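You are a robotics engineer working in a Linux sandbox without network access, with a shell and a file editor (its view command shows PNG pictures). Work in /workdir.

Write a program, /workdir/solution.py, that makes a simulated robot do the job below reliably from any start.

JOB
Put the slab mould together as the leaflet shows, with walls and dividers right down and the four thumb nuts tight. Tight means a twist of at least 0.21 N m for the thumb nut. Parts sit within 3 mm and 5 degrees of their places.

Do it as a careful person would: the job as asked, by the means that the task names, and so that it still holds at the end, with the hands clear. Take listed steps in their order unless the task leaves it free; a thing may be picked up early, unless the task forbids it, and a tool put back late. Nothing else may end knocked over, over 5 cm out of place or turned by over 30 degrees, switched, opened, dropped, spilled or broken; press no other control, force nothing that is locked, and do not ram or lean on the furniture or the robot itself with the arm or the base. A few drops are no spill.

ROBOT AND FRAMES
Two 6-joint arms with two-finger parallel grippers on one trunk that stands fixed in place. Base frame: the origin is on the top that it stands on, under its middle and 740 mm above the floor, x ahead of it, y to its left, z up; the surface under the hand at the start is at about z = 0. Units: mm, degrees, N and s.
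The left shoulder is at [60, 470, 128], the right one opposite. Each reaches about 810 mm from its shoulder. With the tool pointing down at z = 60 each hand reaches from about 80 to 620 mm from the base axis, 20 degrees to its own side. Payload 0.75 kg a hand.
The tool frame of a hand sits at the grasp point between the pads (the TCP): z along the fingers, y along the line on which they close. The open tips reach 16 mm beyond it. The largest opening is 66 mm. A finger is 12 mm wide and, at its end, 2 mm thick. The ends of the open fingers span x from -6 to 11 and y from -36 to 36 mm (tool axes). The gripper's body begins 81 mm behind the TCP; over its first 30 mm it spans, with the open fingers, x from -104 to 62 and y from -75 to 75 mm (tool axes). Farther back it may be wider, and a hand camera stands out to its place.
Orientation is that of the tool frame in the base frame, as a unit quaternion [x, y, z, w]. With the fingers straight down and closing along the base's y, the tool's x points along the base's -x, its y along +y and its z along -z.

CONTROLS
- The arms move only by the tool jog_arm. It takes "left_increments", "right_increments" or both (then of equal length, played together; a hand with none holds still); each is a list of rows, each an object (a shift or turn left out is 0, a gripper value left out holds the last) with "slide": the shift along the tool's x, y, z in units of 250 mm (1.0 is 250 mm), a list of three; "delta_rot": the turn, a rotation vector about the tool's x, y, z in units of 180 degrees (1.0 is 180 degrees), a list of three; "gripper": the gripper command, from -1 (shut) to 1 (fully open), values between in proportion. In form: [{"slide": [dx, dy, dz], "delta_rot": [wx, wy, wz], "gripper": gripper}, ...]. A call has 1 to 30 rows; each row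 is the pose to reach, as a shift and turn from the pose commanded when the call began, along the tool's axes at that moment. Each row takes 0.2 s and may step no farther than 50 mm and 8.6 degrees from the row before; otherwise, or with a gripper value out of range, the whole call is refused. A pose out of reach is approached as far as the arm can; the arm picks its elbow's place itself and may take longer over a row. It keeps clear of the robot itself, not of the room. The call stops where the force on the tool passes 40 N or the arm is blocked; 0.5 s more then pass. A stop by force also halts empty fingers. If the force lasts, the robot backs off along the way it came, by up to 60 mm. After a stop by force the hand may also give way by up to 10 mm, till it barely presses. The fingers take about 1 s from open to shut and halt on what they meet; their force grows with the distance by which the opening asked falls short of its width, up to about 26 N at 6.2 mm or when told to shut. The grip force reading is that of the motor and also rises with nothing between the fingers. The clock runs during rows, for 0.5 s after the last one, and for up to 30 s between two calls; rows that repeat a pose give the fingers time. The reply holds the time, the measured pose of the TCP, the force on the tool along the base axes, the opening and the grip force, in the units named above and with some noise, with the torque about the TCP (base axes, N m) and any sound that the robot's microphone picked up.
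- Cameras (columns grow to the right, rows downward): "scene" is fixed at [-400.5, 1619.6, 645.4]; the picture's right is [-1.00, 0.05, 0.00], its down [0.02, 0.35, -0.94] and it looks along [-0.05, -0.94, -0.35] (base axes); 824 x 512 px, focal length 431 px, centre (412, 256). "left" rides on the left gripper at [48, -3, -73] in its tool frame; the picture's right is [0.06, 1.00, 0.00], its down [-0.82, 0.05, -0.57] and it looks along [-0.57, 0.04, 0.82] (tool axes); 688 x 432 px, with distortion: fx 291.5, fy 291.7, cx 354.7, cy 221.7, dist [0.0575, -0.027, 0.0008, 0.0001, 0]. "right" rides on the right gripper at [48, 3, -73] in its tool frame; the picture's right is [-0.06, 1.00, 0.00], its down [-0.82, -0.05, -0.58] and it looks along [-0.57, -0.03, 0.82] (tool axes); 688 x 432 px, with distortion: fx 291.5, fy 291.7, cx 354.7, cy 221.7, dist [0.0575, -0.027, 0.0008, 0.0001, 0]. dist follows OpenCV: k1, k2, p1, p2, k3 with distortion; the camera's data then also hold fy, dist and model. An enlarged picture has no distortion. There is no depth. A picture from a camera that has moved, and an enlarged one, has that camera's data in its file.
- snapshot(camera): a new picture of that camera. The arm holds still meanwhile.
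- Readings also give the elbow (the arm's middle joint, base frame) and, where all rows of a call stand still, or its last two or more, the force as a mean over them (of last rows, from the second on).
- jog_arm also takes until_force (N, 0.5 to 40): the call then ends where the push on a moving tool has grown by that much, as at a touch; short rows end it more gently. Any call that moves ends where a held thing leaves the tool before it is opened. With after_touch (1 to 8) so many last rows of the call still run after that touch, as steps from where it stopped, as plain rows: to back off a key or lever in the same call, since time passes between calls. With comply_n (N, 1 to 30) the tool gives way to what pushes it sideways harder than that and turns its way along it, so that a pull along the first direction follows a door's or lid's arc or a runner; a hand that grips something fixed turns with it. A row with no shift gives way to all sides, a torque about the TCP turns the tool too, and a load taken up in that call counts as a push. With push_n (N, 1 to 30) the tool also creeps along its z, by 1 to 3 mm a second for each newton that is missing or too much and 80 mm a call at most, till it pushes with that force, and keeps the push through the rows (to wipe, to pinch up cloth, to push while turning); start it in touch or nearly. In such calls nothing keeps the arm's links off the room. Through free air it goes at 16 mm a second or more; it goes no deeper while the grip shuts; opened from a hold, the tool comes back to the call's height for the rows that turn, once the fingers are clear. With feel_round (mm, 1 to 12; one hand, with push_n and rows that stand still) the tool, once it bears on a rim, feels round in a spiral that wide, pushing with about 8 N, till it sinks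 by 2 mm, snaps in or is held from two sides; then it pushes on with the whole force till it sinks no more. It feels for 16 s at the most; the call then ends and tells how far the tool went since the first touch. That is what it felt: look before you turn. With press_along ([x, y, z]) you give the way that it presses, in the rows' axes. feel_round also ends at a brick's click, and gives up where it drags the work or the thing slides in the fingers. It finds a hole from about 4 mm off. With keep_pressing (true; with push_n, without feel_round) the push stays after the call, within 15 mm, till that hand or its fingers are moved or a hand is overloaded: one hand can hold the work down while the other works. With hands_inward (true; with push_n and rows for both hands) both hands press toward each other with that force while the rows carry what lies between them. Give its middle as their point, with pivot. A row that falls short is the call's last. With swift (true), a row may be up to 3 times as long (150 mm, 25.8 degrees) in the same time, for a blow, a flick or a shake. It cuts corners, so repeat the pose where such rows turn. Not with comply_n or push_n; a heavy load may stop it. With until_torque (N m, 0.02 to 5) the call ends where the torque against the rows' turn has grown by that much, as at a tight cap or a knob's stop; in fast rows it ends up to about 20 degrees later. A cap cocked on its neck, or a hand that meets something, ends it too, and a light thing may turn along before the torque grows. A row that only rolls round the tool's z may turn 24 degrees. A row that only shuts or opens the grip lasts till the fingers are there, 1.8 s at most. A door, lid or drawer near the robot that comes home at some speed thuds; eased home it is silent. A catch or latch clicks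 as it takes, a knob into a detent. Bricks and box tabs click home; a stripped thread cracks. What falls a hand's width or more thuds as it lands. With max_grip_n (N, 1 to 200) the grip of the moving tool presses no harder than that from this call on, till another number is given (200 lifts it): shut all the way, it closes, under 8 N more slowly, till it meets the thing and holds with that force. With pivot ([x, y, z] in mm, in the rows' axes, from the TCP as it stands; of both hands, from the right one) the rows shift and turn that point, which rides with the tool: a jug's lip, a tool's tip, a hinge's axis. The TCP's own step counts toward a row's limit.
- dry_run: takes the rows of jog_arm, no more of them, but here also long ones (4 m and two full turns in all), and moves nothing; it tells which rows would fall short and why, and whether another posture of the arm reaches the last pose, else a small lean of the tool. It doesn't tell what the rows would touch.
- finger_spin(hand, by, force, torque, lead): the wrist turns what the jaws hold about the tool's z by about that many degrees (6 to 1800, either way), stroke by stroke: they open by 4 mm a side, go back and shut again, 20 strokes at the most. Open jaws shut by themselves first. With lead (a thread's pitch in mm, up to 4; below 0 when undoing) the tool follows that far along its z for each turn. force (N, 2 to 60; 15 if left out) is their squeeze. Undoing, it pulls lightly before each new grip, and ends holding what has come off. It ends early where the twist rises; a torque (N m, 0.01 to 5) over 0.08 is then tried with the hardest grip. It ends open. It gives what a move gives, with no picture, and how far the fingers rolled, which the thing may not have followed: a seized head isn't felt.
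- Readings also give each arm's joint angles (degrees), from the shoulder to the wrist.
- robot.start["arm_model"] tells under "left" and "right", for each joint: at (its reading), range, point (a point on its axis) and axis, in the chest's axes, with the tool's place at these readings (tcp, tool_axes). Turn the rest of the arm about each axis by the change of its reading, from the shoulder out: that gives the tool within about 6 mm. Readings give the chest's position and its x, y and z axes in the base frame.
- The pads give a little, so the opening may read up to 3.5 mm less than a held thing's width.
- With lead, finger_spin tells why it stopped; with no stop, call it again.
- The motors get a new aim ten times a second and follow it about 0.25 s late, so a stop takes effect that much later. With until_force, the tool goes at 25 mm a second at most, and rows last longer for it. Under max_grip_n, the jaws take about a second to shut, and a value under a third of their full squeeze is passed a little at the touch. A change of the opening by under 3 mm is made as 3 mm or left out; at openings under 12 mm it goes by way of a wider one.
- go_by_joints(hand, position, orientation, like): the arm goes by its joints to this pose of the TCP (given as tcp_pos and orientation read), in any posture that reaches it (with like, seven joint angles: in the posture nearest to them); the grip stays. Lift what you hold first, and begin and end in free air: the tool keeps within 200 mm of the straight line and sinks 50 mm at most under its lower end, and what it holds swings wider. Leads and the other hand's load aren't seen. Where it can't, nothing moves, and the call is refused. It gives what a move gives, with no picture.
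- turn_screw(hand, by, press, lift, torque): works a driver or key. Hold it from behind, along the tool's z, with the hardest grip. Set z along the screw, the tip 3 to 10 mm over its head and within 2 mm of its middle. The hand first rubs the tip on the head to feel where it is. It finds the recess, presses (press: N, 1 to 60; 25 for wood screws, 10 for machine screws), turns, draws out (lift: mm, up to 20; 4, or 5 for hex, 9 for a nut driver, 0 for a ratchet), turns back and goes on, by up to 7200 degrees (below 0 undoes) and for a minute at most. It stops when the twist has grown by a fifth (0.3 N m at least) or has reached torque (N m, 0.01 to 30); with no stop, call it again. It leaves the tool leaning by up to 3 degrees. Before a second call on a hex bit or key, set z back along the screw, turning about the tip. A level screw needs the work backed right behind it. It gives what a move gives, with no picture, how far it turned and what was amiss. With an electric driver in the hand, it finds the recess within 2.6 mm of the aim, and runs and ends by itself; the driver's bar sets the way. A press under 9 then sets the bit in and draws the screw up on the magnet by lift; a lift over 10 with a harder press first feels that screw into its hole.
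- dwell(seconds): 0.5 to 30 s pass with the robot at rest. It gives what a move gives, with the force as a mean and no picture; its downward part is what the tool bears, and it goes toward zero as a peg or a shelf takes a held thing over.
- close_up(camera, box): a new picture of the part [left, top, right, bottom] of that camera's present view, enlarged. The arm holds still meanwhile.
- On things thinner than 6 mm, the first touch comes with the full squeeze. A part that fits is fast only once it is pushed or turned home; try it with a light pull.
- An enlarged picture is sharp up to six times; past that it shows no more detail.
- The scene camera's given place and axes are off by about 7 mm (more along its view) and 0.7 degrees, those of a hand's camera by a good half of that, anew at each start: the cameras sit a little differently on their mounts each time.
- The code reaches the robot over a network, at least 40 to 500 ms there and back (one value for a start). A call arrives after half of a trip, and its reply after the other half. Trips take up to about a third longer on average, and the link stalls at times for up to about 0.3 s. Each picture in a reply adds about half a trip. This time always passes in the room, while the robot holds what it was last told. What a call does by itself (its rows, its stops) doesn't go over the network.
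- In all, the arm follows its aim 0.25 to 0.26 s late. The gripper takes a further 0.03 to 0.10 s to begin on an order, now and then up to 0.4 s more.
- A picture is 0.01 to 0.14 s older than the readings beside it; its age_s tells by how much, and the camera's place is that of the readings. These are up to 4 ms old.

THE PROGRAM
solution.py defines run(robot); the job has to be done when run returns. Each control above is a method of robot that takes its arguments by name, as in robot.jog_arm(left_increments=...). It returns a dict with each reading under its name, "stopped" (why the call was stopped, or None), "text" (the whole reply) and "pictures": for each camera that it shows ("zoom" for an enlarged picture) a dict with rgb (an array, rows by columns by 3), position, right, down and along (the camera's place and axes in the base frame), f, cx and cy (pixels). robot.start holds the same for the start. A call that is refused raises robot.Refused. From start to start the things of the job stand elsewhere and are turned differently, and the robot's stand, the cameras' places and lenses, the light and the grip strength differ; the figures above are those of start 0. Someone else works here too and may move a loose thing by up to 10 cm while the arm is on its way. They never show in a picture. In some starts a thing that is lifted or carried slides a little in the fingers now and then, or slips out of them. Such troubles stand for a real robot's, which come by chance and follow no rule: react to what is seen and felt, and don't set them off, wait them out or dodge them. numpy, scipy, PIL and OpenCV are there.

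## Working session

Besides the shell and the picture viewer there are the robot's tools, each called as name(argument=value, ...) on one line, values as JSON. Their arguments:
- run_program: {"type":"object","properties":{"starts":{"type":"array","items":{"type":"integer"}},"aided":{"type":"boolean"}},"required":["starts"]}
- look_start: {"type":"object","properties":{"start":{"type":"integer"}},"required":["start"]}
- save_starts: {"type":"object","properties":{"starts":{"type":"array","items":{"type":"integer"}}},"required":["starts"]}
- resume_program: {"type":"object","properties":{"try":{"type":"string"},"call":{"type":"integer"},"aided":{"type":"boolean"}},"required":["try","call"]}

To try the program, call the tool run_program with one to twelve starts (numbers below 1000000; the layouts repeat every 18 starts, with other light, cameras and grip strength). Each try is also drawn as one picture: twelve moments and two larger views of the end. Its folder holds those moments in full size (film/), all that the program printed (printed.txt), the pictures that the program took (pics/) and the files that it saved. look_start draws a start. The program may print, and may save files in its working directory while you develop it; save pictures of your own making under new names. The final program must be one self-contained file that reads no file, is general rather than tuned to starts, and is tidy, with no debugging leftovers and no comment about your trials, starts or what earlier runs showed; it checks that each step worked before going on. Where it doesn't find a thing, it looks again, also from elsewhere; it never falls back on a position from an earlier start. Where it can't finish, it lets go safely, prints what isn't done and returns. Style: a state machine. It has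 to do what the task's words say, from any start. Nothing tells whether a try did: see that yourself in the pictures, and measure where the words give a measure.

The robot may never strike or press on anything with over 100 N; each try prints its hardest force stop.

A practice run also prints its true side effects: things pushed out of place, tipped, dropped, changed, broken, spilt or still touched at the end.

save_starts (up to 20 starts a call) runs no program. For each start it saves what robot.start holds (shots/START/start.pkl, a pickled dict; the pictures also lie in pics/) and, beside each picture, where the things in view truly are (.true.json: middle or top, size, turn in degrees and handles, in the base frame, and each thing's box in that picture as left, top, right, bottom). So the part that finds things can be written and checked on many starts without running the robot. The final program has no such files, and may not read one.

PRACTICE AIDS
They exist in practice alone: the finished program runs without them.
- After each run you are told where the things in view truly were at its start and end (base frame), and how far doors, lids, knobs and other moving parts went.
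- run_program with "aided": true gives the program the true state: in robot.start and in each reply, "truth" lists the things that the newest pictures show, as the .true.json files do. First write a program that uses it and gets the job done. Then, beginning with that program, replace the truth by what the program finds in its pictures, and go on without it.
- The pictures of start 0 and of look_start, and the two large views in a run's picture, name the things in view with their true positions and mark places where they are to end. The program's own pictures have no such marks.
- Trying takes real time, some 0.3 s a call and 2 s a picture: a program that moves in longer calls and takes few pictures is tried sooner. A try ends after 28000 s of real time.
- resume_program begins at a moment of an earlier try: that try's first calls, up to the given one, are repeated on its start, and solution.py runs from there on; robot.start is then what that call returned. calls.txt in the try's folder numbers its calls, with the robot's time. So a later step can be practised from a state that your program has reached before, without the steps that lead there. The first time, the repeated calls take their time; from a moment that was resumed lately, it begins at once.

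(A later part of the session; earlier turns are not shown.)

View /workdir/v/a.png

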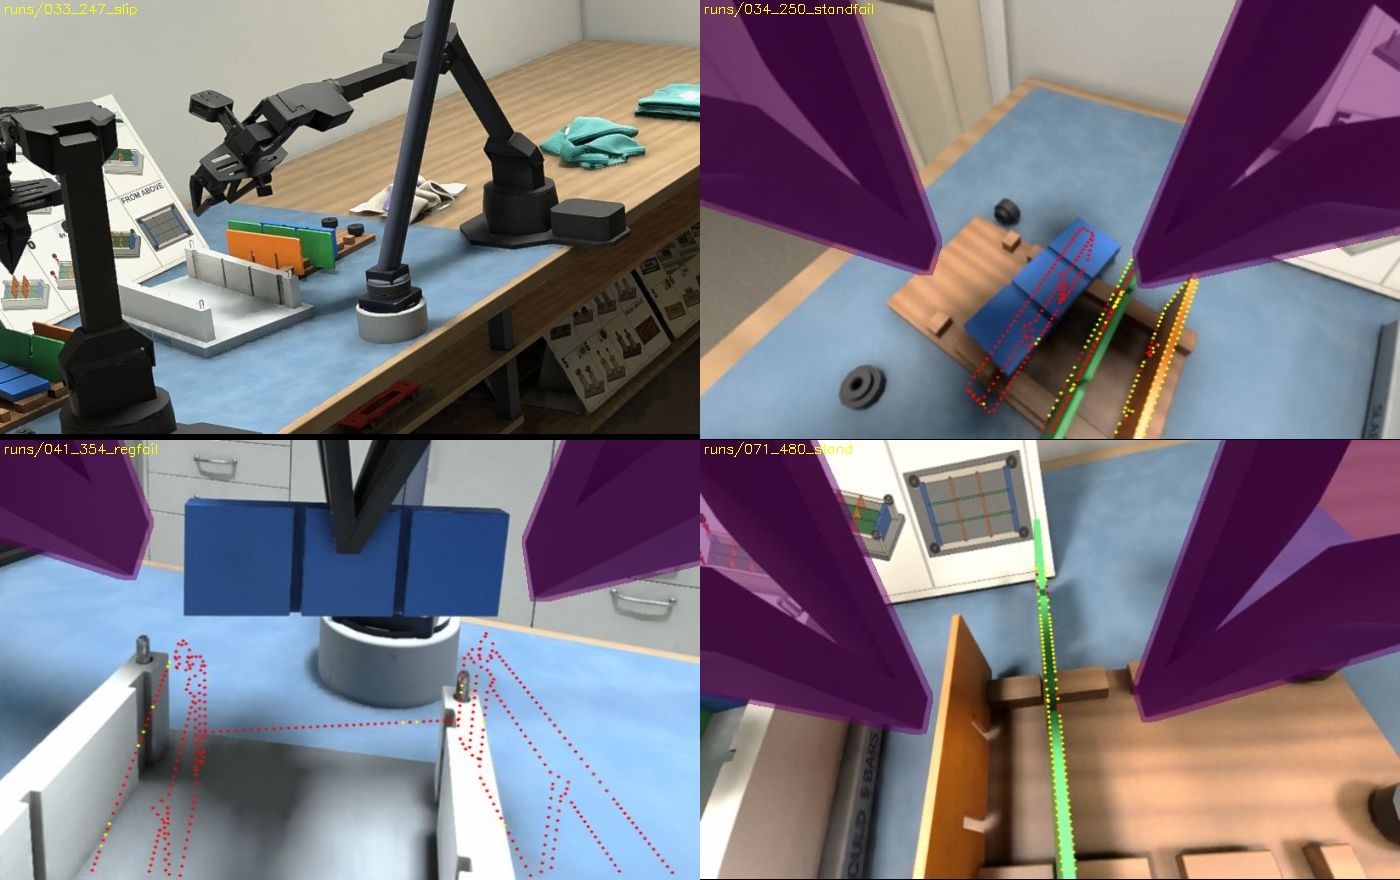

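```bash
cd /workdir && cat src/e_survey.py; cat dev/dv.py | head -60
```

```text
# ---------------------------------------------------------------------------- finding things

CONFIRMED = 0.72
STAND_SLOTS = dict(zip(PLATES, (-44.0, 7.0, 51.0, 91.0)))


def flattened(frame, height=0.0):
    return flat_pose(frame[0, 3], frame[1, 3], height, heading(frame[:3, 0]))


def stand_body(frame):
    body = Body(frame)
    body.parts = [(shape, pose((0, y, STAND_TOP + shape.size[2] / 2))) for shape, y in STAND_SLOTS.items()]
    return body


def best_place(views, probes, centre, span, yaws, step=10.0):
    """The pose on the table at which marks on a thing meet the colours they expect.

    Each probe is a function of the picture, points at which it should be high and as many at
    which it should be low.
    """
    maps = [[cv2.GaussianBlur(feature(view.image), (0, 0), 2.5) for feature, _, _ in probes] for view in views]
    grid = np.arange(-span, span + 1, step)
    shifts = np.array([(centre[0] + x, centre[1] + y, 0) for x in grid for y in grid])
    best = (-np.inf, None)
    for yaw in yaws:
        score = np.zeros(len(shifts))
        for view, view_maps in zip(views, maps):
            for feature_map, (_, high, low) in zip(view_maps, probes):
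                pixels = view.project((shifts[:, None] + np.vstack([high, low]) @ turn_z(yaw).T).reshape(-1, 3))
                u, v = np.clip(pixels, 0, view.size - 1).astype(int).T
                values = np.where(view.shows(pixels), feature_map[v, u], np.nan).reshape(len(shifts), 2, -1)
                score += np.nan_to_num(np.tanh(values[:, 0] - values[:, 1])).mean(axis=1)
        if score.max() > best[0]:
            best = (score.max(), flat_pose(*shifts[score.argmax()], yaw))
    return best[1]


def closest_place(views, probes, guess, span):
    """The best place within a span and an eighth of a turn of a guess: first coarsely, then finely."""
    coarse = best_place(views, probes, guess[:2, 3], span, heading(guess[:3, 0]) + np.arange(-45, 46, 5))
    return best_place(views, probes, coarse[:2, 3], 24, heading(coarse[:3, 0]) + np.arange(-4, 5), 3)


def greenness(image):
    return np.clip(8 * (image[..., 1] - image[..., ::2].max(axis=2)) / (image[..., 1] + 20), 0, 2)


def orangeness(image):
    return np.clip(8 * ((image[..., 0] - image[..., 2]) / (image[..., 0] + 20) - 0.45), 0, 2)


def paleness(image):
    return 3 * np.log((image[..., 0] + 8) / (image[..., 2] + 8)).clip(-1, -0.05) + np.log(image[..., 0] + 8)


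def plate_probe(feature, shape, y):
    """Marks on the upper edge of a plate in a stand, and next to it."""
    half, top = shape.size[0] / 2, STAND_TOP + shape.size[2]
    along = np.linspace(10 - half, half - 10, 6)
    high = [(x, y, top - 6) for x in (*along, *along)] + [(s * (half - 8), y, top - 6) for s in (1, -1, 1, -1)]
    low = [(x, y + side, top + 14) for side in (-22, 22) for x in along]
    low += [(s * (half + beyond), y, top - 6) for beyond in (10, 20) for s in (1, -1)]
    return feature, np.array(high), np.array(low)


def base_probe():
    """Marks just inside and outside the edge of the base."""
    marks = [((x, s * 95), (0, s)) for x in np.linspace(-120, 120, 7) for s in (1, -1)]
    marks += [((s * 140, y), (s, 0)) for y in np.linspace(-75, 75, 5) for s in (1, -1)]
    edge, out = (np.array(column, float) for column in zip(*marks))
    level = np.full(len(edge), FLOOR)
    return paleness, np.c_[edge - 11 * out, level], np.c_[edge + 14 * out, level]


def leaflet_probe():
    """Marks on the leaning leaflet, and on the table before and beside it."""
    ys = np.linspace(-195, 195, 14)
    high = [(12, y, 16) for y in ys] + [(x, s * 198, 1.37 * x) for x in (15, 40) for s in (1, -1)]
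    low = [(-14, y, 0) for y in ys] + [(x, s * 230, 1.37 * x) for x in (15, 40) for s in (1, -1)]
    return paleness, np.array(high), np.array(low)


STAND_PROBES = [plate_probe(greenness, LONG_DIVIDER, STAND_SLOTS[LONG_DIVIDER]),
                plate_probe(orangeness, SHORT_DIVIDER, STAND_SLOTS[SHORT_DIVIDER])]


def calibrate_eye(arm, views):
    """Finds where the camera sits on its hand from the outlines of the open fingers."""
    fingers, found = Body(np.eye(4), finger_shape(FULL_OPENING)), []
    for view in views:
        frame, blind = view.pose, view.blind
        view.pose, view.blind = arm.eye, np.zeros_like(blind)
        fit = Fit([view], [fingers], {view: spread_of(arm.eye, 4, 0.4)}).run(54)
        found.append((fit.support(fingers), difference(view.pose, arm.eye)))
        view.pose, view.blind = frame, blind
    best = max(support for support, _ in found)
    arm.eye = nudged(arm.eye, np.median([step for support, step in found if support > best - 0.06], axis=0))


class Sighting:
    """One picture of one body: where the camera was in the body's frame, and how surely."""

    def __init__(self, arm, view, body):
        self.arm, self.q, self.view, self.body, self.support = arm, arm.q.copy(), view, body, 0.0

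    def reckoned(self):
        """The view, placed where the arm's readings put it."""
        self.view.pose = self.arm.links.true_pose(self.q) @ self.arm.eye
        self.view.blind = self.arm.finger_cover(self.view)
        return self.view

    def match(self, shift, turn, reach):
        """Fits the camera to the picture; edges may slide along themselves, so it starts in several places."""
        view, body, self.support = self.view, self.body, -1
        for along in (0, 1.5, -1.5, 3, -3):
            view.pose = pose(along * shift * body.pose[:3, 0]) @ self.reckoned().pose
            trial = Fit([view], [body], {view: spread_of(view.pose, shift, turn)}).run(reach).run(14)
            support = trial.support(body, least=60)
            if support > self.support:
                fit, self.support, self.camera = trial, support, inv(body.pose) @ view.pose
            if support > 0.85:
                break
        floor = np.diag([0.35, 0.35, 0.35, 0.1, 0.1, 0.1]) ** 2
        self.weights = np.linalg.cholesky(inv(2 * fit.covariance + floor)).T

    def miss(self, errors, frame):
        return self.weights @ difference(self.arm.links.true_pose(self.q, errors) @ self.arm.eye, frame @ self.camera)


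def calibrate(sightings):
    """Finds the arms' errors and the bodies' places on the table that explain the sightings best."""
    sightings = [s for s in sightings if s.support > CONFIRMED]
    arms, bodies = (list(dict.fromkeys(getattr(s, key) for s in sightings)) for key in ("arm", "body"))
    if not sightings:
        return
    size = len(Linkage.ERROR_SPREAD)
    stiffness = np.concatenate([Linkage.ERROR_SPREAD ** -2] * len(arms) + [np.full(3, 1e-6)] * len(bodies))
    values = np.concatenate([arm.links.errors for arm in arms] +
                            [(*body.pose[:2, 3], heading(body.pose[:3, 0])) for body in bodies])
    for round_ in range(6):
        matrix, vector = np.diag(stiffness), -stiffness * values
        for sighting in sightings:
            own = np.r_[size * arms.index(sighting.arm) + np.arange(size),
                        size * len(arms) + 3 * bodies.index(sighting.body) + np.arange(3)]
            trials = values[own] + np.vstack([np.zeros(len(own)), 0.01 * np.eye(len(own))])
            misses = np.array([sighting.miss(v[:size], flat_pose(v[-3], v[-2], 0, v[-1])) for v in trials])
            slopes = (misses[1:] - misses[0]) * 100
            sighting.error = norm(misses[0])
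            trust = 1 / (1 + (sighting.error / 4) ** 2) if round_ else 1
            matrix[np.ix_(own, own)] += trust * slopes @ slopes.T
            vector[own] -= trust * slopes @ misses[0]
        values = values + np.linalg.solve(matrix, vector)
    for i, arm in enumerate(arms):
        arm.links.errors = values[size * i:size * (i + 1)]
    for body, (x, y, yaw) in zip(bodies, values[size * len(arms):].reshape(-1, 3)):
        body.pose = flat_pose(x, y, 0, yaw)
import os
os.environ['OPENBLAS_NUM_THREADS']='1'
import glob,pickle,time,sys
for _f in sorted(glob.glob('/workdir/src/*.py')): exec(compile(open(_f).read(),_f,'exec'))
np.set_printoptions(suppress=True,linewidth=200,precision=2)
def campose(p):
    U,_,V=np.linalg.svd(np.array([p['right'],p['down'],p['along']]).T);return pose(p['position'],U@V)
def draw(view,bodies,scene=None,scale=1,flip=True):
    im=np.clip(view.image[...,::-1],0,255).astype(np.uint8).copy()
    im[view.blind>0]=im[view.blind>0]//2+np.array([50,0,50],np.uint8)
    im=cv2.resize(im,None,fx=scale,fy=scale,interpolation=cv2.INTER_CUBIC)
    for b in bodies:
        t=Trace(view,b,scene or bodies,4,5)
        if not t.count: continue
        o,w=t.peaks();ok=((abs(o)<0.6+t.spread[:,None])&(w>0.25)).any(1)
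        for p,k in zip(t.pixels,ok): cv2.circle(im,tuple(((p+.5)*scale*16-8).astype(int)),14,(0,255,255) if k else (0,0,255),-1,cv2.LINE_AA,4)
    return im[::-1,::-1].copy() if flip else im
def sheet(ims,out,cols=2,w=None,labels=None):
    if w: ims=[cv2.resize(i,(w,int(i.shape[0]*w/i.shape[1])),interpolation=cv2.INTER_AREA) for i in ims]
    h=max(i.shape[0] for i in ims);w=max(i.shape[1] for i in ims)
    M=np.zeros(((len(ims)+cols-1)//cols*h,cols*w,3),np.uint8)
    for k,i in enumerate(ims):
        i=i.copy()
        if labels: cv2.putText(i,str(labels[k]),(3,14),0,0.5,(0,255,0),1)
        M[k//cols*h:k//cols*h+i.shape[0],k%cols*w:k%cols*w+i.shape[1]]=i
    cv2.imwrite(out,M)
SH={s.name:s for s in PLATES}
def truth_bodies(tr):
    out={}
    for o in tr:
        c=o['centre']
        if o['name']=='mould base': out['base']=Body(flat_pose(c[0],c[1],0,o['yaw']),BASE)
    for sg,h in((1,'left'),(-1,'right')):
        ps=[o for o in tr if o['name'] in SH and o['centre'][1]*sg>0]
        if not ps: continue
        a=[o for o in ps if o['name']=='side wall'][0]
        b=Body(flat_pose(*a['centre'][:2],0,a['yaw']))
        b.parts=[(s,pose((0,y,12+s.size[2]/2))) for s,y in zip(PLATES,(0,51,95,135))];out[h]=b
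    return out
```

```bash
cd /workdir && cat dev/ed.py dev/lint.py && cat src/j_nuts.py
```

```text
def sub(f,*pairs):
    f='/workdir/'+f;s=open(f).read()
    for a,b in zip(pairs[::2],pairs[1::2]):
        assert a in s,(f,a);s=s.replace(a,b)
    open(f,'w').write(s)
def between(f,a,b,new):
    f='/workdir/'+f;s=open(f).read();i=s.index(a);j=s.index(b,i) if b else len(s);open(f,'w').write(s[:i]+new+s[j:])
import ast,builtins,symtable,sys,re,glob
src=''.join(open(f).read() for f in sorted(glob.glob('/workdir/src/*.py')));top=symtable.symtable(src,'s','exec');tree=ast.parse(src)
G={s.get_name() for s in top.get_symbols() if s.is_assigned() or s.is_imported() or s.is_namespace()}
def walk(t):
    for s in t.get_symbols():
        n=s.get_name()
        if s.is_referenced() and (s.is_global() or t is top) and n not in G and not hasattr(builtins,n): print('undefined',n,t.get_name())
    for c in t.get_children(): walk(c)
walk(top)
defs={n.name for n in ast.walk(tree) if isinstance(n,(ast.FunctionDef,ast.ClassDef))}
st={n.attr for n in ast.walk(tree) if isinstance(n,ast.Attribute) and isinstance(n.ctx,ast.Store)};ld={n.attr for n in ast.walk(tree) if isinstance(n,ast.Attribute) and isinstance(n.ctx,ast.Load)}
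for n in sorted(G|defs):
    if len(re.findall(r'\b'+n+r'\b',src))<2 and not n.startswith('__'): print('unused',n)
print('stored only',st-ld)
own={n.attr for n in ast.walk(tree) if isinstance(n,ast.Attribute) and isinstance(n.value,ast.Name) and n.value.id in('self','arm','room','mould','placement','stand')}
print('unknown attrs',own-st-defs-G)
for i,l in enumerate(src.split('\n')):
    if len(l)>120: print('long',i+1,len(l),l.strip()[:50])


# ---------------------------------------------------------------------------- finding the nuts

def nut_axes(tilt, yaw):
    """The axes of a nut whose flat face is tilted from the top toward this heading."""
    return turn_z(yaw) @ turn_y(tilt)


def tilt_of(frame):
    return angle_between(frame[:3, 2], Z)


def rest_height(tilt):
    """How high a nut's middle lies above its lowest point."""
    return max(r * np.sin(tilt * DEG) - z * np.cos(tilt * DEG) for r, z in ((9.5, -9), (13.5, -2), (13.5, 9)))


NUT_ATTITUDES = [nut_axes(tilt, yaw) for tilt, step in ((0, 360), (20, 45), (42, 20), (58, 15), (74, 15), (90, 12),
                                                         (112, 20), (134, 20), (156, 36), (180, 360))
                 for yaw in range(0, 360, step)]
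NUT_CONFIRMED = 0.55


def disc(size):
    return cv2.getStructuringElement(cv2.MORPH_ELLIPSE, (size, size))


def dark_spots(view, centre, span):
    """The points on the table that are darker than what lies round them, the darkest first."""
    grid = np.arange(-span, span + 1, 2.0)
    points = np.stack(np.broadcast_arrays(centre[0] + grid[:, None], centre[1] + grid, 15.0), axis=2)
    pixels = view.project(points.reshape(-1, 3))
    shown = view.shows(pixels).reshape(len(grid), -1)
    level = np.log(view.colours(pixels.reshape(len(grid), -1, 2)).max(axis=2) + 10) * shown
    depth = cv2.morphologyEx(level, cv2.MORPH_BLACKHAT, disc(25)) * shown
    depth = cv2.GaussianBlur(cv2.morphologyEx(depth, cv2.MORPH_OPEN, disc(9)), (0, 0), 3.5)
    peaks = (depth == cv2.dilate(depth, disc(15))) & (depth > 0.15)
    return points[peaks][np.argsort(-depth[peaks])]


def looks_black(view, point):
    """Whether a nut's breadth round a point is colourless, and darker than what lies round it."""
    angles = np.linspace(0, 2 * np.pi, 24, endpoint=False)
    ring = np.c_[np.cos(angles), np.sin(angles)] * view.span(point, 1)
    colours = view.colours(view.project(point) + np.multiply.outer((4, 8, 21), ring)) + 10
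    inner, outer = np.median(colours[:2], axis=(0, 1)), np.median(colours[2].max(axis=1))
    return outer > 1.12 * inner.max() and inner.min() > 0.78 * inner.max()


class EdgeMaps:
    """A picture's edges round some points, sorted by their direction, for trying many outlines there."""

    DIRECTIONS = 12

    def __init__(self, view, points):
        self.view, self.middle = view, points.mean(axis=0)
        centre = view.project(self.middle)[0]
        shifts = np.clip(np.round(view.project(points) - centre), -150, 150).astype(int)
        self.reach = abs(shifts).max()
        self.shifts, half = shifts + self.reach, self.reach + int(view.span(self.middle, 34))
        self.corner = np.round(centre) - half
        grid = np.moveaxis(np.mgrid[:2 * half, :2 * half][::-1], 0, 2) + self.corner
        image, shown = view.colours(grid), view.shows(grid.reshape(-1, 2)).reshape(2 * half, -1)
        slopes = np.stack([cv2.Sobel(image, cv2.CV_32F, dx, 1 - dx) / 8 for dx in (1, 0)], axis=3)
        slopes /= np.sqrt(image.mean(axis=2) / 128 + 0.1)[..., None, None]
        self.maps = []
        for angle in np.arange(self.DIRECTIONS) * np.pi / self.DIRECTIONS:
            u, v = np.float32([np.cos(angle), np.sin(angle)])
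            across, along = (norm(slopes[..., 0] * a + slopes[..., 1] * b, axis=2) for a, b in ((u, v), (-v, u)))
            beside = [cv2.warpAffine(across, np.array([[1, 0, s * u], [0, 1, s * v]]), across.shape) for s in (1, -1)]
            strength = np.maximum(across - 1.5 * along, 0) * (across >= np.maximum(*beside))
            worth = cv2.GaussianBlur(cv2.dilate(strength ** 2 / (strength ** 2 + 16), disc(3)), (0, 0), 0.7)
            self.maps.append((worth - 0.3) * shown)

    def scores(self, axes):
        """For each of the points: how well the edges of a nut that lies there with these axes match."""
        nut, size = Body(pose(self.middle, axes), NUT), 2 * self.reach + 1
        trace = Trace(self.view, nut, [nut], 1, 3)
        if not trace.count:
            return np.zeros(len(self.shifts))
        kinds = np.round(np.arctan2(*trace.normals.T[::-1]) / np.pi * self.DIRECTIONS).astype(int) % self.DIRECTIONS
        starts = np.clip(np.round(trace.pixels - self.corner).astype(int) - self.reach, 0, len(self.maps[0]) - size)
        total = sum(self.maps[kind][v:v + size, u:u + size] for kind, (u, v) in zip(kinds, starts))
        return cv2.dilate(total, disc(5))[self.shifts[:, 1], self.shifts[:, 0]] / self.view.span(self.middle, 1)


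def match_nut(views, centre, reach, levels, attitudes):
    """The (score, pose) of the nut near a point that explains the views best."""
    grid = np.linspace(-reach, reach, int(2 * reach) + 1)
    points = np.stack(np.meshgrid(centre[0] + grid, centre[1] + grid, levels), axis=3).reshape(-1, 3)
    maps, best = [EdgeMaps(view, points) for view in views], (-np.inf, None)
    for axes in attitudes:
        scores = sum(edges.scores(axes) for edges in maps) / len(maps)
        best = max(best, (scores.max(), pose(points[scores.argmax()], axes)), key=first)
    return best


def read_nut(views, centre):
    """The pose of the nut that two views show near a point."""
    levels = np.arange(7, 28, 1.5)
    centre = match_nut(views, centre, 18, levels, NUT_ATTITUDES[::3] + NUT_ATTITUDES[-1:])[1][:3, 3]
    score, frame = match_nut(views, centre, 11, levels, NUT_ATTITUDES)
    nut = Body(frame, NUT)
    free = {view: spread_of(view.pose, 0.7, 0.01) for view in views}
    fit = Fit(views, [nut], {nut: spread_of(frame, 1.5, 6), **free}).refine((3, 2, 1.5, 1))
    if score < 7 or fit.support(nut, least=50) < NUT_CONFIRMED:
        raise Lost("no nut is seen there")
    tilt = tilt_of(nut.pose)
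    tilt = 0 if tilt < 8 else 180 if tilt > 165 else tilt
    x, y, z = nut.pose[:3, 3]
    rest = rest_height(tilt) + np.array([0, STAND_TOP])
    z = min([*rest[abs(rest - z) < 3.5], z], key=lambda level: level == z)
    return pose((x, y, z), nut_axes(tilt, heading(nut.pose[:3, 2]) if tilt % 180 else 0))


def follow_nut(view, frame, reach):
    """The pose of a nut of known attitude and height, as this view shows it."""
    score, frame = match_nut([view], frame[:3, 3], reach, [frame[2, 3]], [frame[:3, :3]])
    nut = Body(frame, NUT)
    if score < 5:
        raise Lost("the nut is not where it was")
    Fit([view], [nut], {nut: spread_of(frame, (1, 1, 0.05), 1.0)}).refine((3, 2, 1.5))
    return pose(nut.pose[:3, 3], frame[:3, :3])


# ---------------------------------------------------------------------------- handling the nuts

KNOB = np.array([0, 0, 3.5])
NUT_OPENING = 48.0
AXIAL_PINCH, LEANING_PINCH = np.array([0, 0, 12.0]), np.array([3.0, 0, 13.0])
PITCHES = (-45, -30, -15, 0, 15, 30, 40, 48)
TRAY_SPOTS = (-25, 25, 60)


def hand_marks():
    """Points (x, y, z, wanted clearance) on the outside of the half-open hand."""
    rings = [((-2, 8.5), (0, 2), 16, 3), ((-6, 10.5), (1, 7), 4, 4), ((-11, 13), (2, 13), -10, 5),
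             ((-24, 24), (6, 32), -45, 10), ((-22, 22), (51,), -81, 18), ((40, 62), (-4,), -66, 20),
             ((62,), (-4,), -92, 20), ((-104, -60), (6,), -97, 20), ((-104,), (6,), -135, 20)]
    return np.array([(x, side * (NUT_OPENING / 2 + y), z, room) for xs, ys, z, room in rings
                     for x in xs for y in ys for side in (1, -1)])


HAND_MARKS = hand_marks()


class NutYard:
    """One arm's side of the table: finds the nuts there, stands them upright and picks them up."""

    def __init__(self, room, mould, arm, stand):
        self.room, self.mould, self.arm, self.tray = room, mould, arm, stand.body.pose
        self.spots = np.zeros((0, 3))

    def bearing(self, point):
        return heading(point - self.arm.links.shoulder)

    def lookouts(self, hint):
        """Points to look at, each with the turn of the look: where a nut was last known to be, then all round."""
        side = self.arm.sign
        marks = [(0, -115, 90), (0, -115, -90), (0, -115, 0), (110, -150, 60), (-110, -120, -90), (0, -230, 90),
                 (0, 60, -60), (140, 60, 0), (-130, 60, -90), (0, 150, 30), (0, -115, 150)]
        lookouts = [(apply(self.tray, (-side * x, y, 10)), side * turn) for x, y, turn in marks]
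        if hint is not None:
            lookouts[:0] = [(np.r_[hint[:2], 10], side * turn) for turn in (45, -70)]
        return lookouts + [(apply(self.mould.pose, stud * (1.3, 1.6, 0.1)), 0) for stud in STUDS]

    def candidates(self, view, point):
        """The points round a point at which a view seems to show a nut, the likeliest first."""
        spots = dark_spots(view, point, 190)
        spots = spots[box_gaps(spots, self.mould.pose, MOULD_BOXES[1:]) > 0]
        spots = [spot for spot in spots if self.room.gap(np.r_[spot, 0][None]) > 10][:8]
        matches = [match_nut([view], spot, 13, [13.5, 21], NUT_ATTITUDES) for spot in spots]
        return [frame[:3, 3] for score, frame in sorted(matches, key=first, reverse=True)
                if score > 6 and looks_black(view, frame[:3, 3])]

    def search(self, hint=None):
        """The pose of the first nut that is found, or None."""
        tried = []
        for point, turn in self.lookouts(hint):
            with suppress(Trouble):
                self.room.face(self.arm, point, self.bearing(point) + turn, 64, 300, off_axis=16)
                for place in self.candidates(self.arm.look(), point):
                    if sum(norm(place - other) < 15 for other in tried) < 2:
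                        with suppress(Trouble):
                            return self.examine(place, len(tried) % 2)
                        tried.append(place)
        return None

    def examine(self, point, steep=False):
        """The pose of the nut near a point, from two sides; notes what else lies round it."""
        views, bearing = [], self.bearing(point)
        nearer = np.copysign(60, wrap(heading(-self.arm.pose[:3, 0]) - bearing))
        for turn in (nearer, -nearer):
            self.room.face(self.arm, point, bearing + turn + 30 * steep, 66 if steep else 56, 235, off_axis=16)
            views.append(self.arm.look(point + NUT.corners(30), most=2.0))
        nut = read_nut(views, point)
        spots = np.vstack([dark_spots(view, point, 130) for view in views])
        self.spots = spots[norm(spots - nut[:3, 3], axis=1) > 30]
        return nut

    def crowding(self, hand):
        """The cost of having the hand at this pose: by the arm's strain, and by how near it comes to things."""
        links = self.arm.links
        cost = links.strain(hand)
        if not np.isfinite(cost):
            return cost
        marks, wanted, balls = apply(hand, HAND_MARKS[:, :3]), HAND_MARKS[:, 3], links.balls(hand)
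        radius = norm(marks[:, :2] - links.shoulder[:2], axis=1)
        gaps = np.min([marks[:, 2], box_gaps(marks, self.tray, STAND_BOXES), box_gaps(marks, self.mould.pose, MOULD_BOXES),
                       radius - 62, np.maximum(radius - 100, marks[:, 2] - 25)], axis=0)
        outward = np.maximum(apply(inv(self.tray), marks)[:, 1] + 185, marks[:, 2] - 40)
        unsure = np.c_[norm(marks[:, None] - self.spots, axis=2) - 18, outward].min(axis=1)
        cost += 8 * np.max((1 - gaps / wanted).clip(0)) ** 2 + 2 * np.max((1 - unsure / wanted).clip(0, 1.5))
        body = np.min(box_gaps(balls[3:, :3], self.mould.pose, MOULD_BOXES) - balls[3:, 3])
        return cost + links.strain(self.room.aloft(self.arm, hand)) + max(18 - min(self.room.gap(balls), body), 0) ** 2 / 10

    def grips(self, nut, pitches, pinch):
        """The (cost, hand pose) of each way to take a nut across its knob."""
        tilt, knob = tilt_of(nut), apply(nut, KNOB)
        knob[2] = max(knob[2], nut[2, 3] - rest_height(tilt) + 7.3)
        yaws = heading(nut[:3, 2]) + np.array([0, 180]) if tilt % 180 else range(0, 360, 15)
        for yaw, pitch in itertools.product(yaws, pitches):
            axes = hand_axes(yaw, pitch)
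            hand = pose(knob - axes @ pinch, axes)
            yield self.crowding(hand) + (pitch / 60) ** 2 + (self.arm.links.joints(hand)[5] / 170) ** 2, hand

    def tray_places(self):
        """The (cost, hand pose, spot) of each way to set a nut down between the blocks of the stand."""
        for y, yaw, pitch in itertools.product(TRAY_SPOTS, (90, -90), PITCHES):
            axes = self.tray[:3, :3] @ hand_axes(yaw, pitch)
            hand = pose(apply(self.tray, (0, y, STAND_TOP + 13)) - axes @ LEANING_PINCH, axes)
            yield self.crowding(hand) + (pitch / 60) ** 2, hand, y

    def turns(self, nut, places):
        """Each pair of a grip and a place, with its cost and the nut's pose at the end."""
        for (cost, hand), (more, place, y) in itertools.product(self.grips(nut, PITCHES, LEANING_PINCH), places):
            yield cost + more, hand, place, y, place @ inv(hand) @ nut

    def plan_turn(self, nut):
        """The hand's poses for taking a nut and setting it down upright, or so that one more turn rights it."""
        places, sequels, plans = list(self.tray_places()), {}, []
        for y, facing in itertools.product(TRAY_SPOTS, (True, False)):
            sideways = self.tray @ pose((0, y, STAND_TOP + rest_height(90)), nut_axes(90, 90 if facing else -90))
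            sequels[y, facing] = min(cost + (tilt_of(end) / 9) ** 2 for cost, *_, end in self.turns(sideways, places))
        for cost, hand, place, y, end in self.turns(nut, places):
            tilt, sequel = tilt_of(end), sequels[y, end[:3, 2] @ self.tray[:3, 1] > 0]
            cost += min((tilt / 9) ** 2, ((tilt - 90) / 9) ** 2 + 8 + sequel, ((tilt - 180) / 9) ** 2 + 30)
            plans.append((cost, hand, raised(place, STAND_TOP + rest_height(tilt) - 0.5 - end[2, 3])))
        return self.best(plans)

    @staticmethod
    def best(plans):
        cost, *plan = min(plans, key=first)
        if cost > 60:
            raise Trouble("there is no way to take hold of the nut")
        return plan

    def take(self, nut, hand, exact):
        """Closes in on a nut under the hand's own camera, grips it and lifts it."""
        arm, grip = self.arm, inv(hand) @ nut
        knob = apply(grip, KNOB)
        self.room.travel(arm, raised(hand, 45), NUT_OPENING)
        nut = follow_nut(arm.look(), nut, 12)
        for _ in range(3):
            hover = arm.before_dip(nut @ inv(grip), knob, 9)
            way = difference(hover @ pose(knob), arm.pose @ pose(knob))
            if norm(way[:2]) < 2.5 and -5 < way[2] < 4:
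                break
            arm.line(hover, step=5)
            arm.relax()
            nut = follow_nut(arm.look(), nut, 6)
        if exact:
            arm.steer(nut @ inv(grip), knob, 5)
        arm.dip(nut @ inv(grip), knob)
        nut = follow_nut(arm.look(), nut, 6)
        arm.grip(0)
        if not arm.holds(NUT):
            arm.grip(NUT_OPENING)
            raise Lost("the nut is not between the fingers")
        arm.load = Load(NUT, inv(arm.pose) @ nut, arm.pose)
        arm.load.grip[1, 3] = 0
        self.room.rise(arm)

    def turn(self, nut):
        """Sets a nut down on the tray, tipped toward upright; tells where."""
        arm, (hand, place) = self.arm, self.plan_turn(nut)
        self.take(nut, hand, exact=False)
        goal = place @ inv(hand) @ nut
        place = pose(goal[:3, 3] - place[:3, :3] @ arm.load.grip[:3, 3], place[:3, :3])
        self.room.travel(arm, raised(place, 25))
        if not arm.line(arm.before_dip(place, LEANING_PINCH, 9), step=5, free=False, until_force=TOUCH):
            raise Trouble("something is in the way where the nut was to be set down")
        arm.dip(place, LEANING_PINCH)
        point = (arm.pose @ arm.load.grip)[:3, 3]
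        arm.grip(NUT_OPENING)
        arm.load = None
        self.room.rise(arm)
        return point

    def pick(self, nut):
        """Takes an upright nut on the axis about which the hand rolls."""
        self.take(nut, *self.best(self.grips(nut, [0], AXIAL_PINCH)), exact=True)


# ---------------------------------------------------------------------------- screwing a nut on

THREAD_TOP, THREAD_PITCH = 76.0, 1.0
TWIST_WANTED, TWIST_NEEDED = 0.33, 0.26


class NutGone(Lost):
    """A nut is no longer on its stud."""


def roll_room(room, arm, point):
    """The upright hand's pose at a point from which it can roll farthest clockwise, and how far."""
    others, best, run = arm.partner.balls(arm.partner.park), [], []
    for roll in range(-150, 151, 10):
        hand = pose(point, hand_axes(heading(point - arm.links.shoulder) - roll))
        free = np.isfinite(arm.links.strain(hand)) and room.gap(arm.links.balls(hand), others) > 8
        run = run + [hand] if free else []
        best = max(best, run, key=len)
    if len(best) < 7:
        raise Trouble(f"the {arm.side} hand has no room at the stud")
    return best[0], 10 * len(best) - 10


class NutPlacement(Placement):
    """Sets a nut on its stud and screws it down, stroke by stroke."""

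    least_support = NUT_CONFIRMED - 0.1

    def __init__(self, room, mould, arm, slot):
        hand, self.sweep = roll_room(room, arm, apply(mould.pose, slot.pose[:3, 3] + 20 * Z))
        turn = flat_pose(0, 0, 0, heading((inv(mould.pose) @ hand @ arm.load.grip)[:3, 0]))
        super().__init__(room, mould, arm, slot, turn)
        self.turned, self.first_roll, self.drags, self.twist = 0.0, None, [0.05], 0.0

    @property
    def rolled(self):
        """How far the hand is into its stroke."""
        return (self.arm.q[5] - self.first_roll) * self.arm.links.mirror

    def stroke(self):
        """Turns the gripped nut as far as the hand has room; tells whether the twist rose on the way."""
        before = self.rolled
        free = self.arm.roll(self.sweep - before, step=8, until_torque=0.12)
        self.turned += self.rolled - before
        if free:
            self.drags.append(self.arm.torque[2])
        return not free

    def catch_thread(self):
        """Sends the watcher away and presses the nut lightly on the thread."""
        arm = self.arm
        self.room.travel(self.watcher, self.watcher.park)
        arm.relax()
        arm.dip(raised(arm.pose, -2), self.foot)
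        self.part.pose, self.first_roll, arm.load = arm.pose @ arm.load.grip, arm.q[5], None

    def off_centre(self, level):
        """Rolls the open hand back; two pictures on the way tell how far the nut is from its axis."""
        arm, offsets, turns = self.arm, [], []
        for roll in (min(self.sweep, 180), 0):
            arm.roll(roll - self.rolled)
            self.part.pose = follow_nut(arm.look(), pose((*self.part.pose[:2, 3], level)), 8)
            offsets.append(complex(*self.part.pose[:2, 3] - apply(arm.pose, AXIAL_PINCH)[:2]))
            turns.append(np.exp(-1j * self.rolled * DEG))
        offset = (offsets[0] * turns[1] - offsets[1] * turns[0]) / (turns[1] - turns[0])
        return np.array([offset.real, offset.imag])

    def regrip(self):
        """Opens, rolls back, centres the hand on the nut and grips again."""
        arm = self.arm
        arm.grip(NUT_OPENING)
        level = max(THREAD_TOP - THREAD_PITCH * self.turned / 360, WALL_TOP) + self.half_height
        offset, pinch = self.off_centre(level), apply(arm.pose, AXIAL_PINCH)
        knob, axes = np.r_[pinch[:2] + offset, level + KNOB[2]], hand_axes(heading(-arm.pose[:3, 0]))
        hand = pose(knob - axes @ AXIAL_PINCH, axes)
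        too_low = knob[2] - pinch[2] > 2.5
        if too_low or norm(offset) > 4:
            arm.line(raised(hand, 10), arm.before_dip(hand, AXIAL_PINCH, 5), step=5)
        if too_low or norm(offset) > 1.5:
            arm.steer(hand, AXIAL_PINCH, self.lever, within=0.6)
        if (arm.pose - hand)[2, 3] > 1:
            arm.dip(hand, AXIAL_PINCH)
        arm.grip(23)
        if not arm.holds(NUT):
            raise Lost("the nut is not between the fingers")

    def tighten(self):
        """Twists the nut in small steps with the hardest grip, and notes the twist beyond the wrist's own drag."""
        arm, self.twist = self.arm, 0.0
        arm.grip(0)
        for _ in range(12):
            arm.roll(2.5)
            self.twist = max(self.twist, arm.torque[2] - np.median(self.drags))
            if self.twist > TWIST_WANTED:
                break

    def inspect(self):
        """Draws the hand up and measures how far the nut stands above the wall."""
        arm, mould = self.arm, self.mould
        arm.grip(NUT_OPENING)
        stud = apply(mould.pose, self.slot.pose[:3, 3])
        for turn in (0, 50, -50):
            self.room.face(arm, stud - 15 * Z, heading(stud - arm.links.shoulder) + turn, 45, 230, off_axis=17)
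            view, self.part.pose = arm.look(stud + NUT.corners(50), most=2.0), self.slot.pose
            mould.relocate(view, [self.part])
            if mould.measure([view], self.part, spread_of(self.part.pose, (0.2, 0.2, 3), 0.5), 9) > self.least_support:
                return self.miss()[0, 2] - WALL_TOP
        raise NutGone("the nut is not on its stud")

    def come_back(self, height):
        """Brings the open hand round a nut that stands this far above the wall."""
        arm, self.part.pose = self.arm, self.mould.pose @ raised(self.slot.pose, height)
        hand, self.sweep = roll_room(self.room, arm, apply(self.part.pose, KNOB) + AXIAL_PINCH + 8 * Z)
        self.room.travel(arm, hand, NUT_OPENING)
        self.turned, self.first_roll = 360 * (THREAD_TOP - WALL_TOP - height) / THREAD_PITCH, arm.q[5]
```

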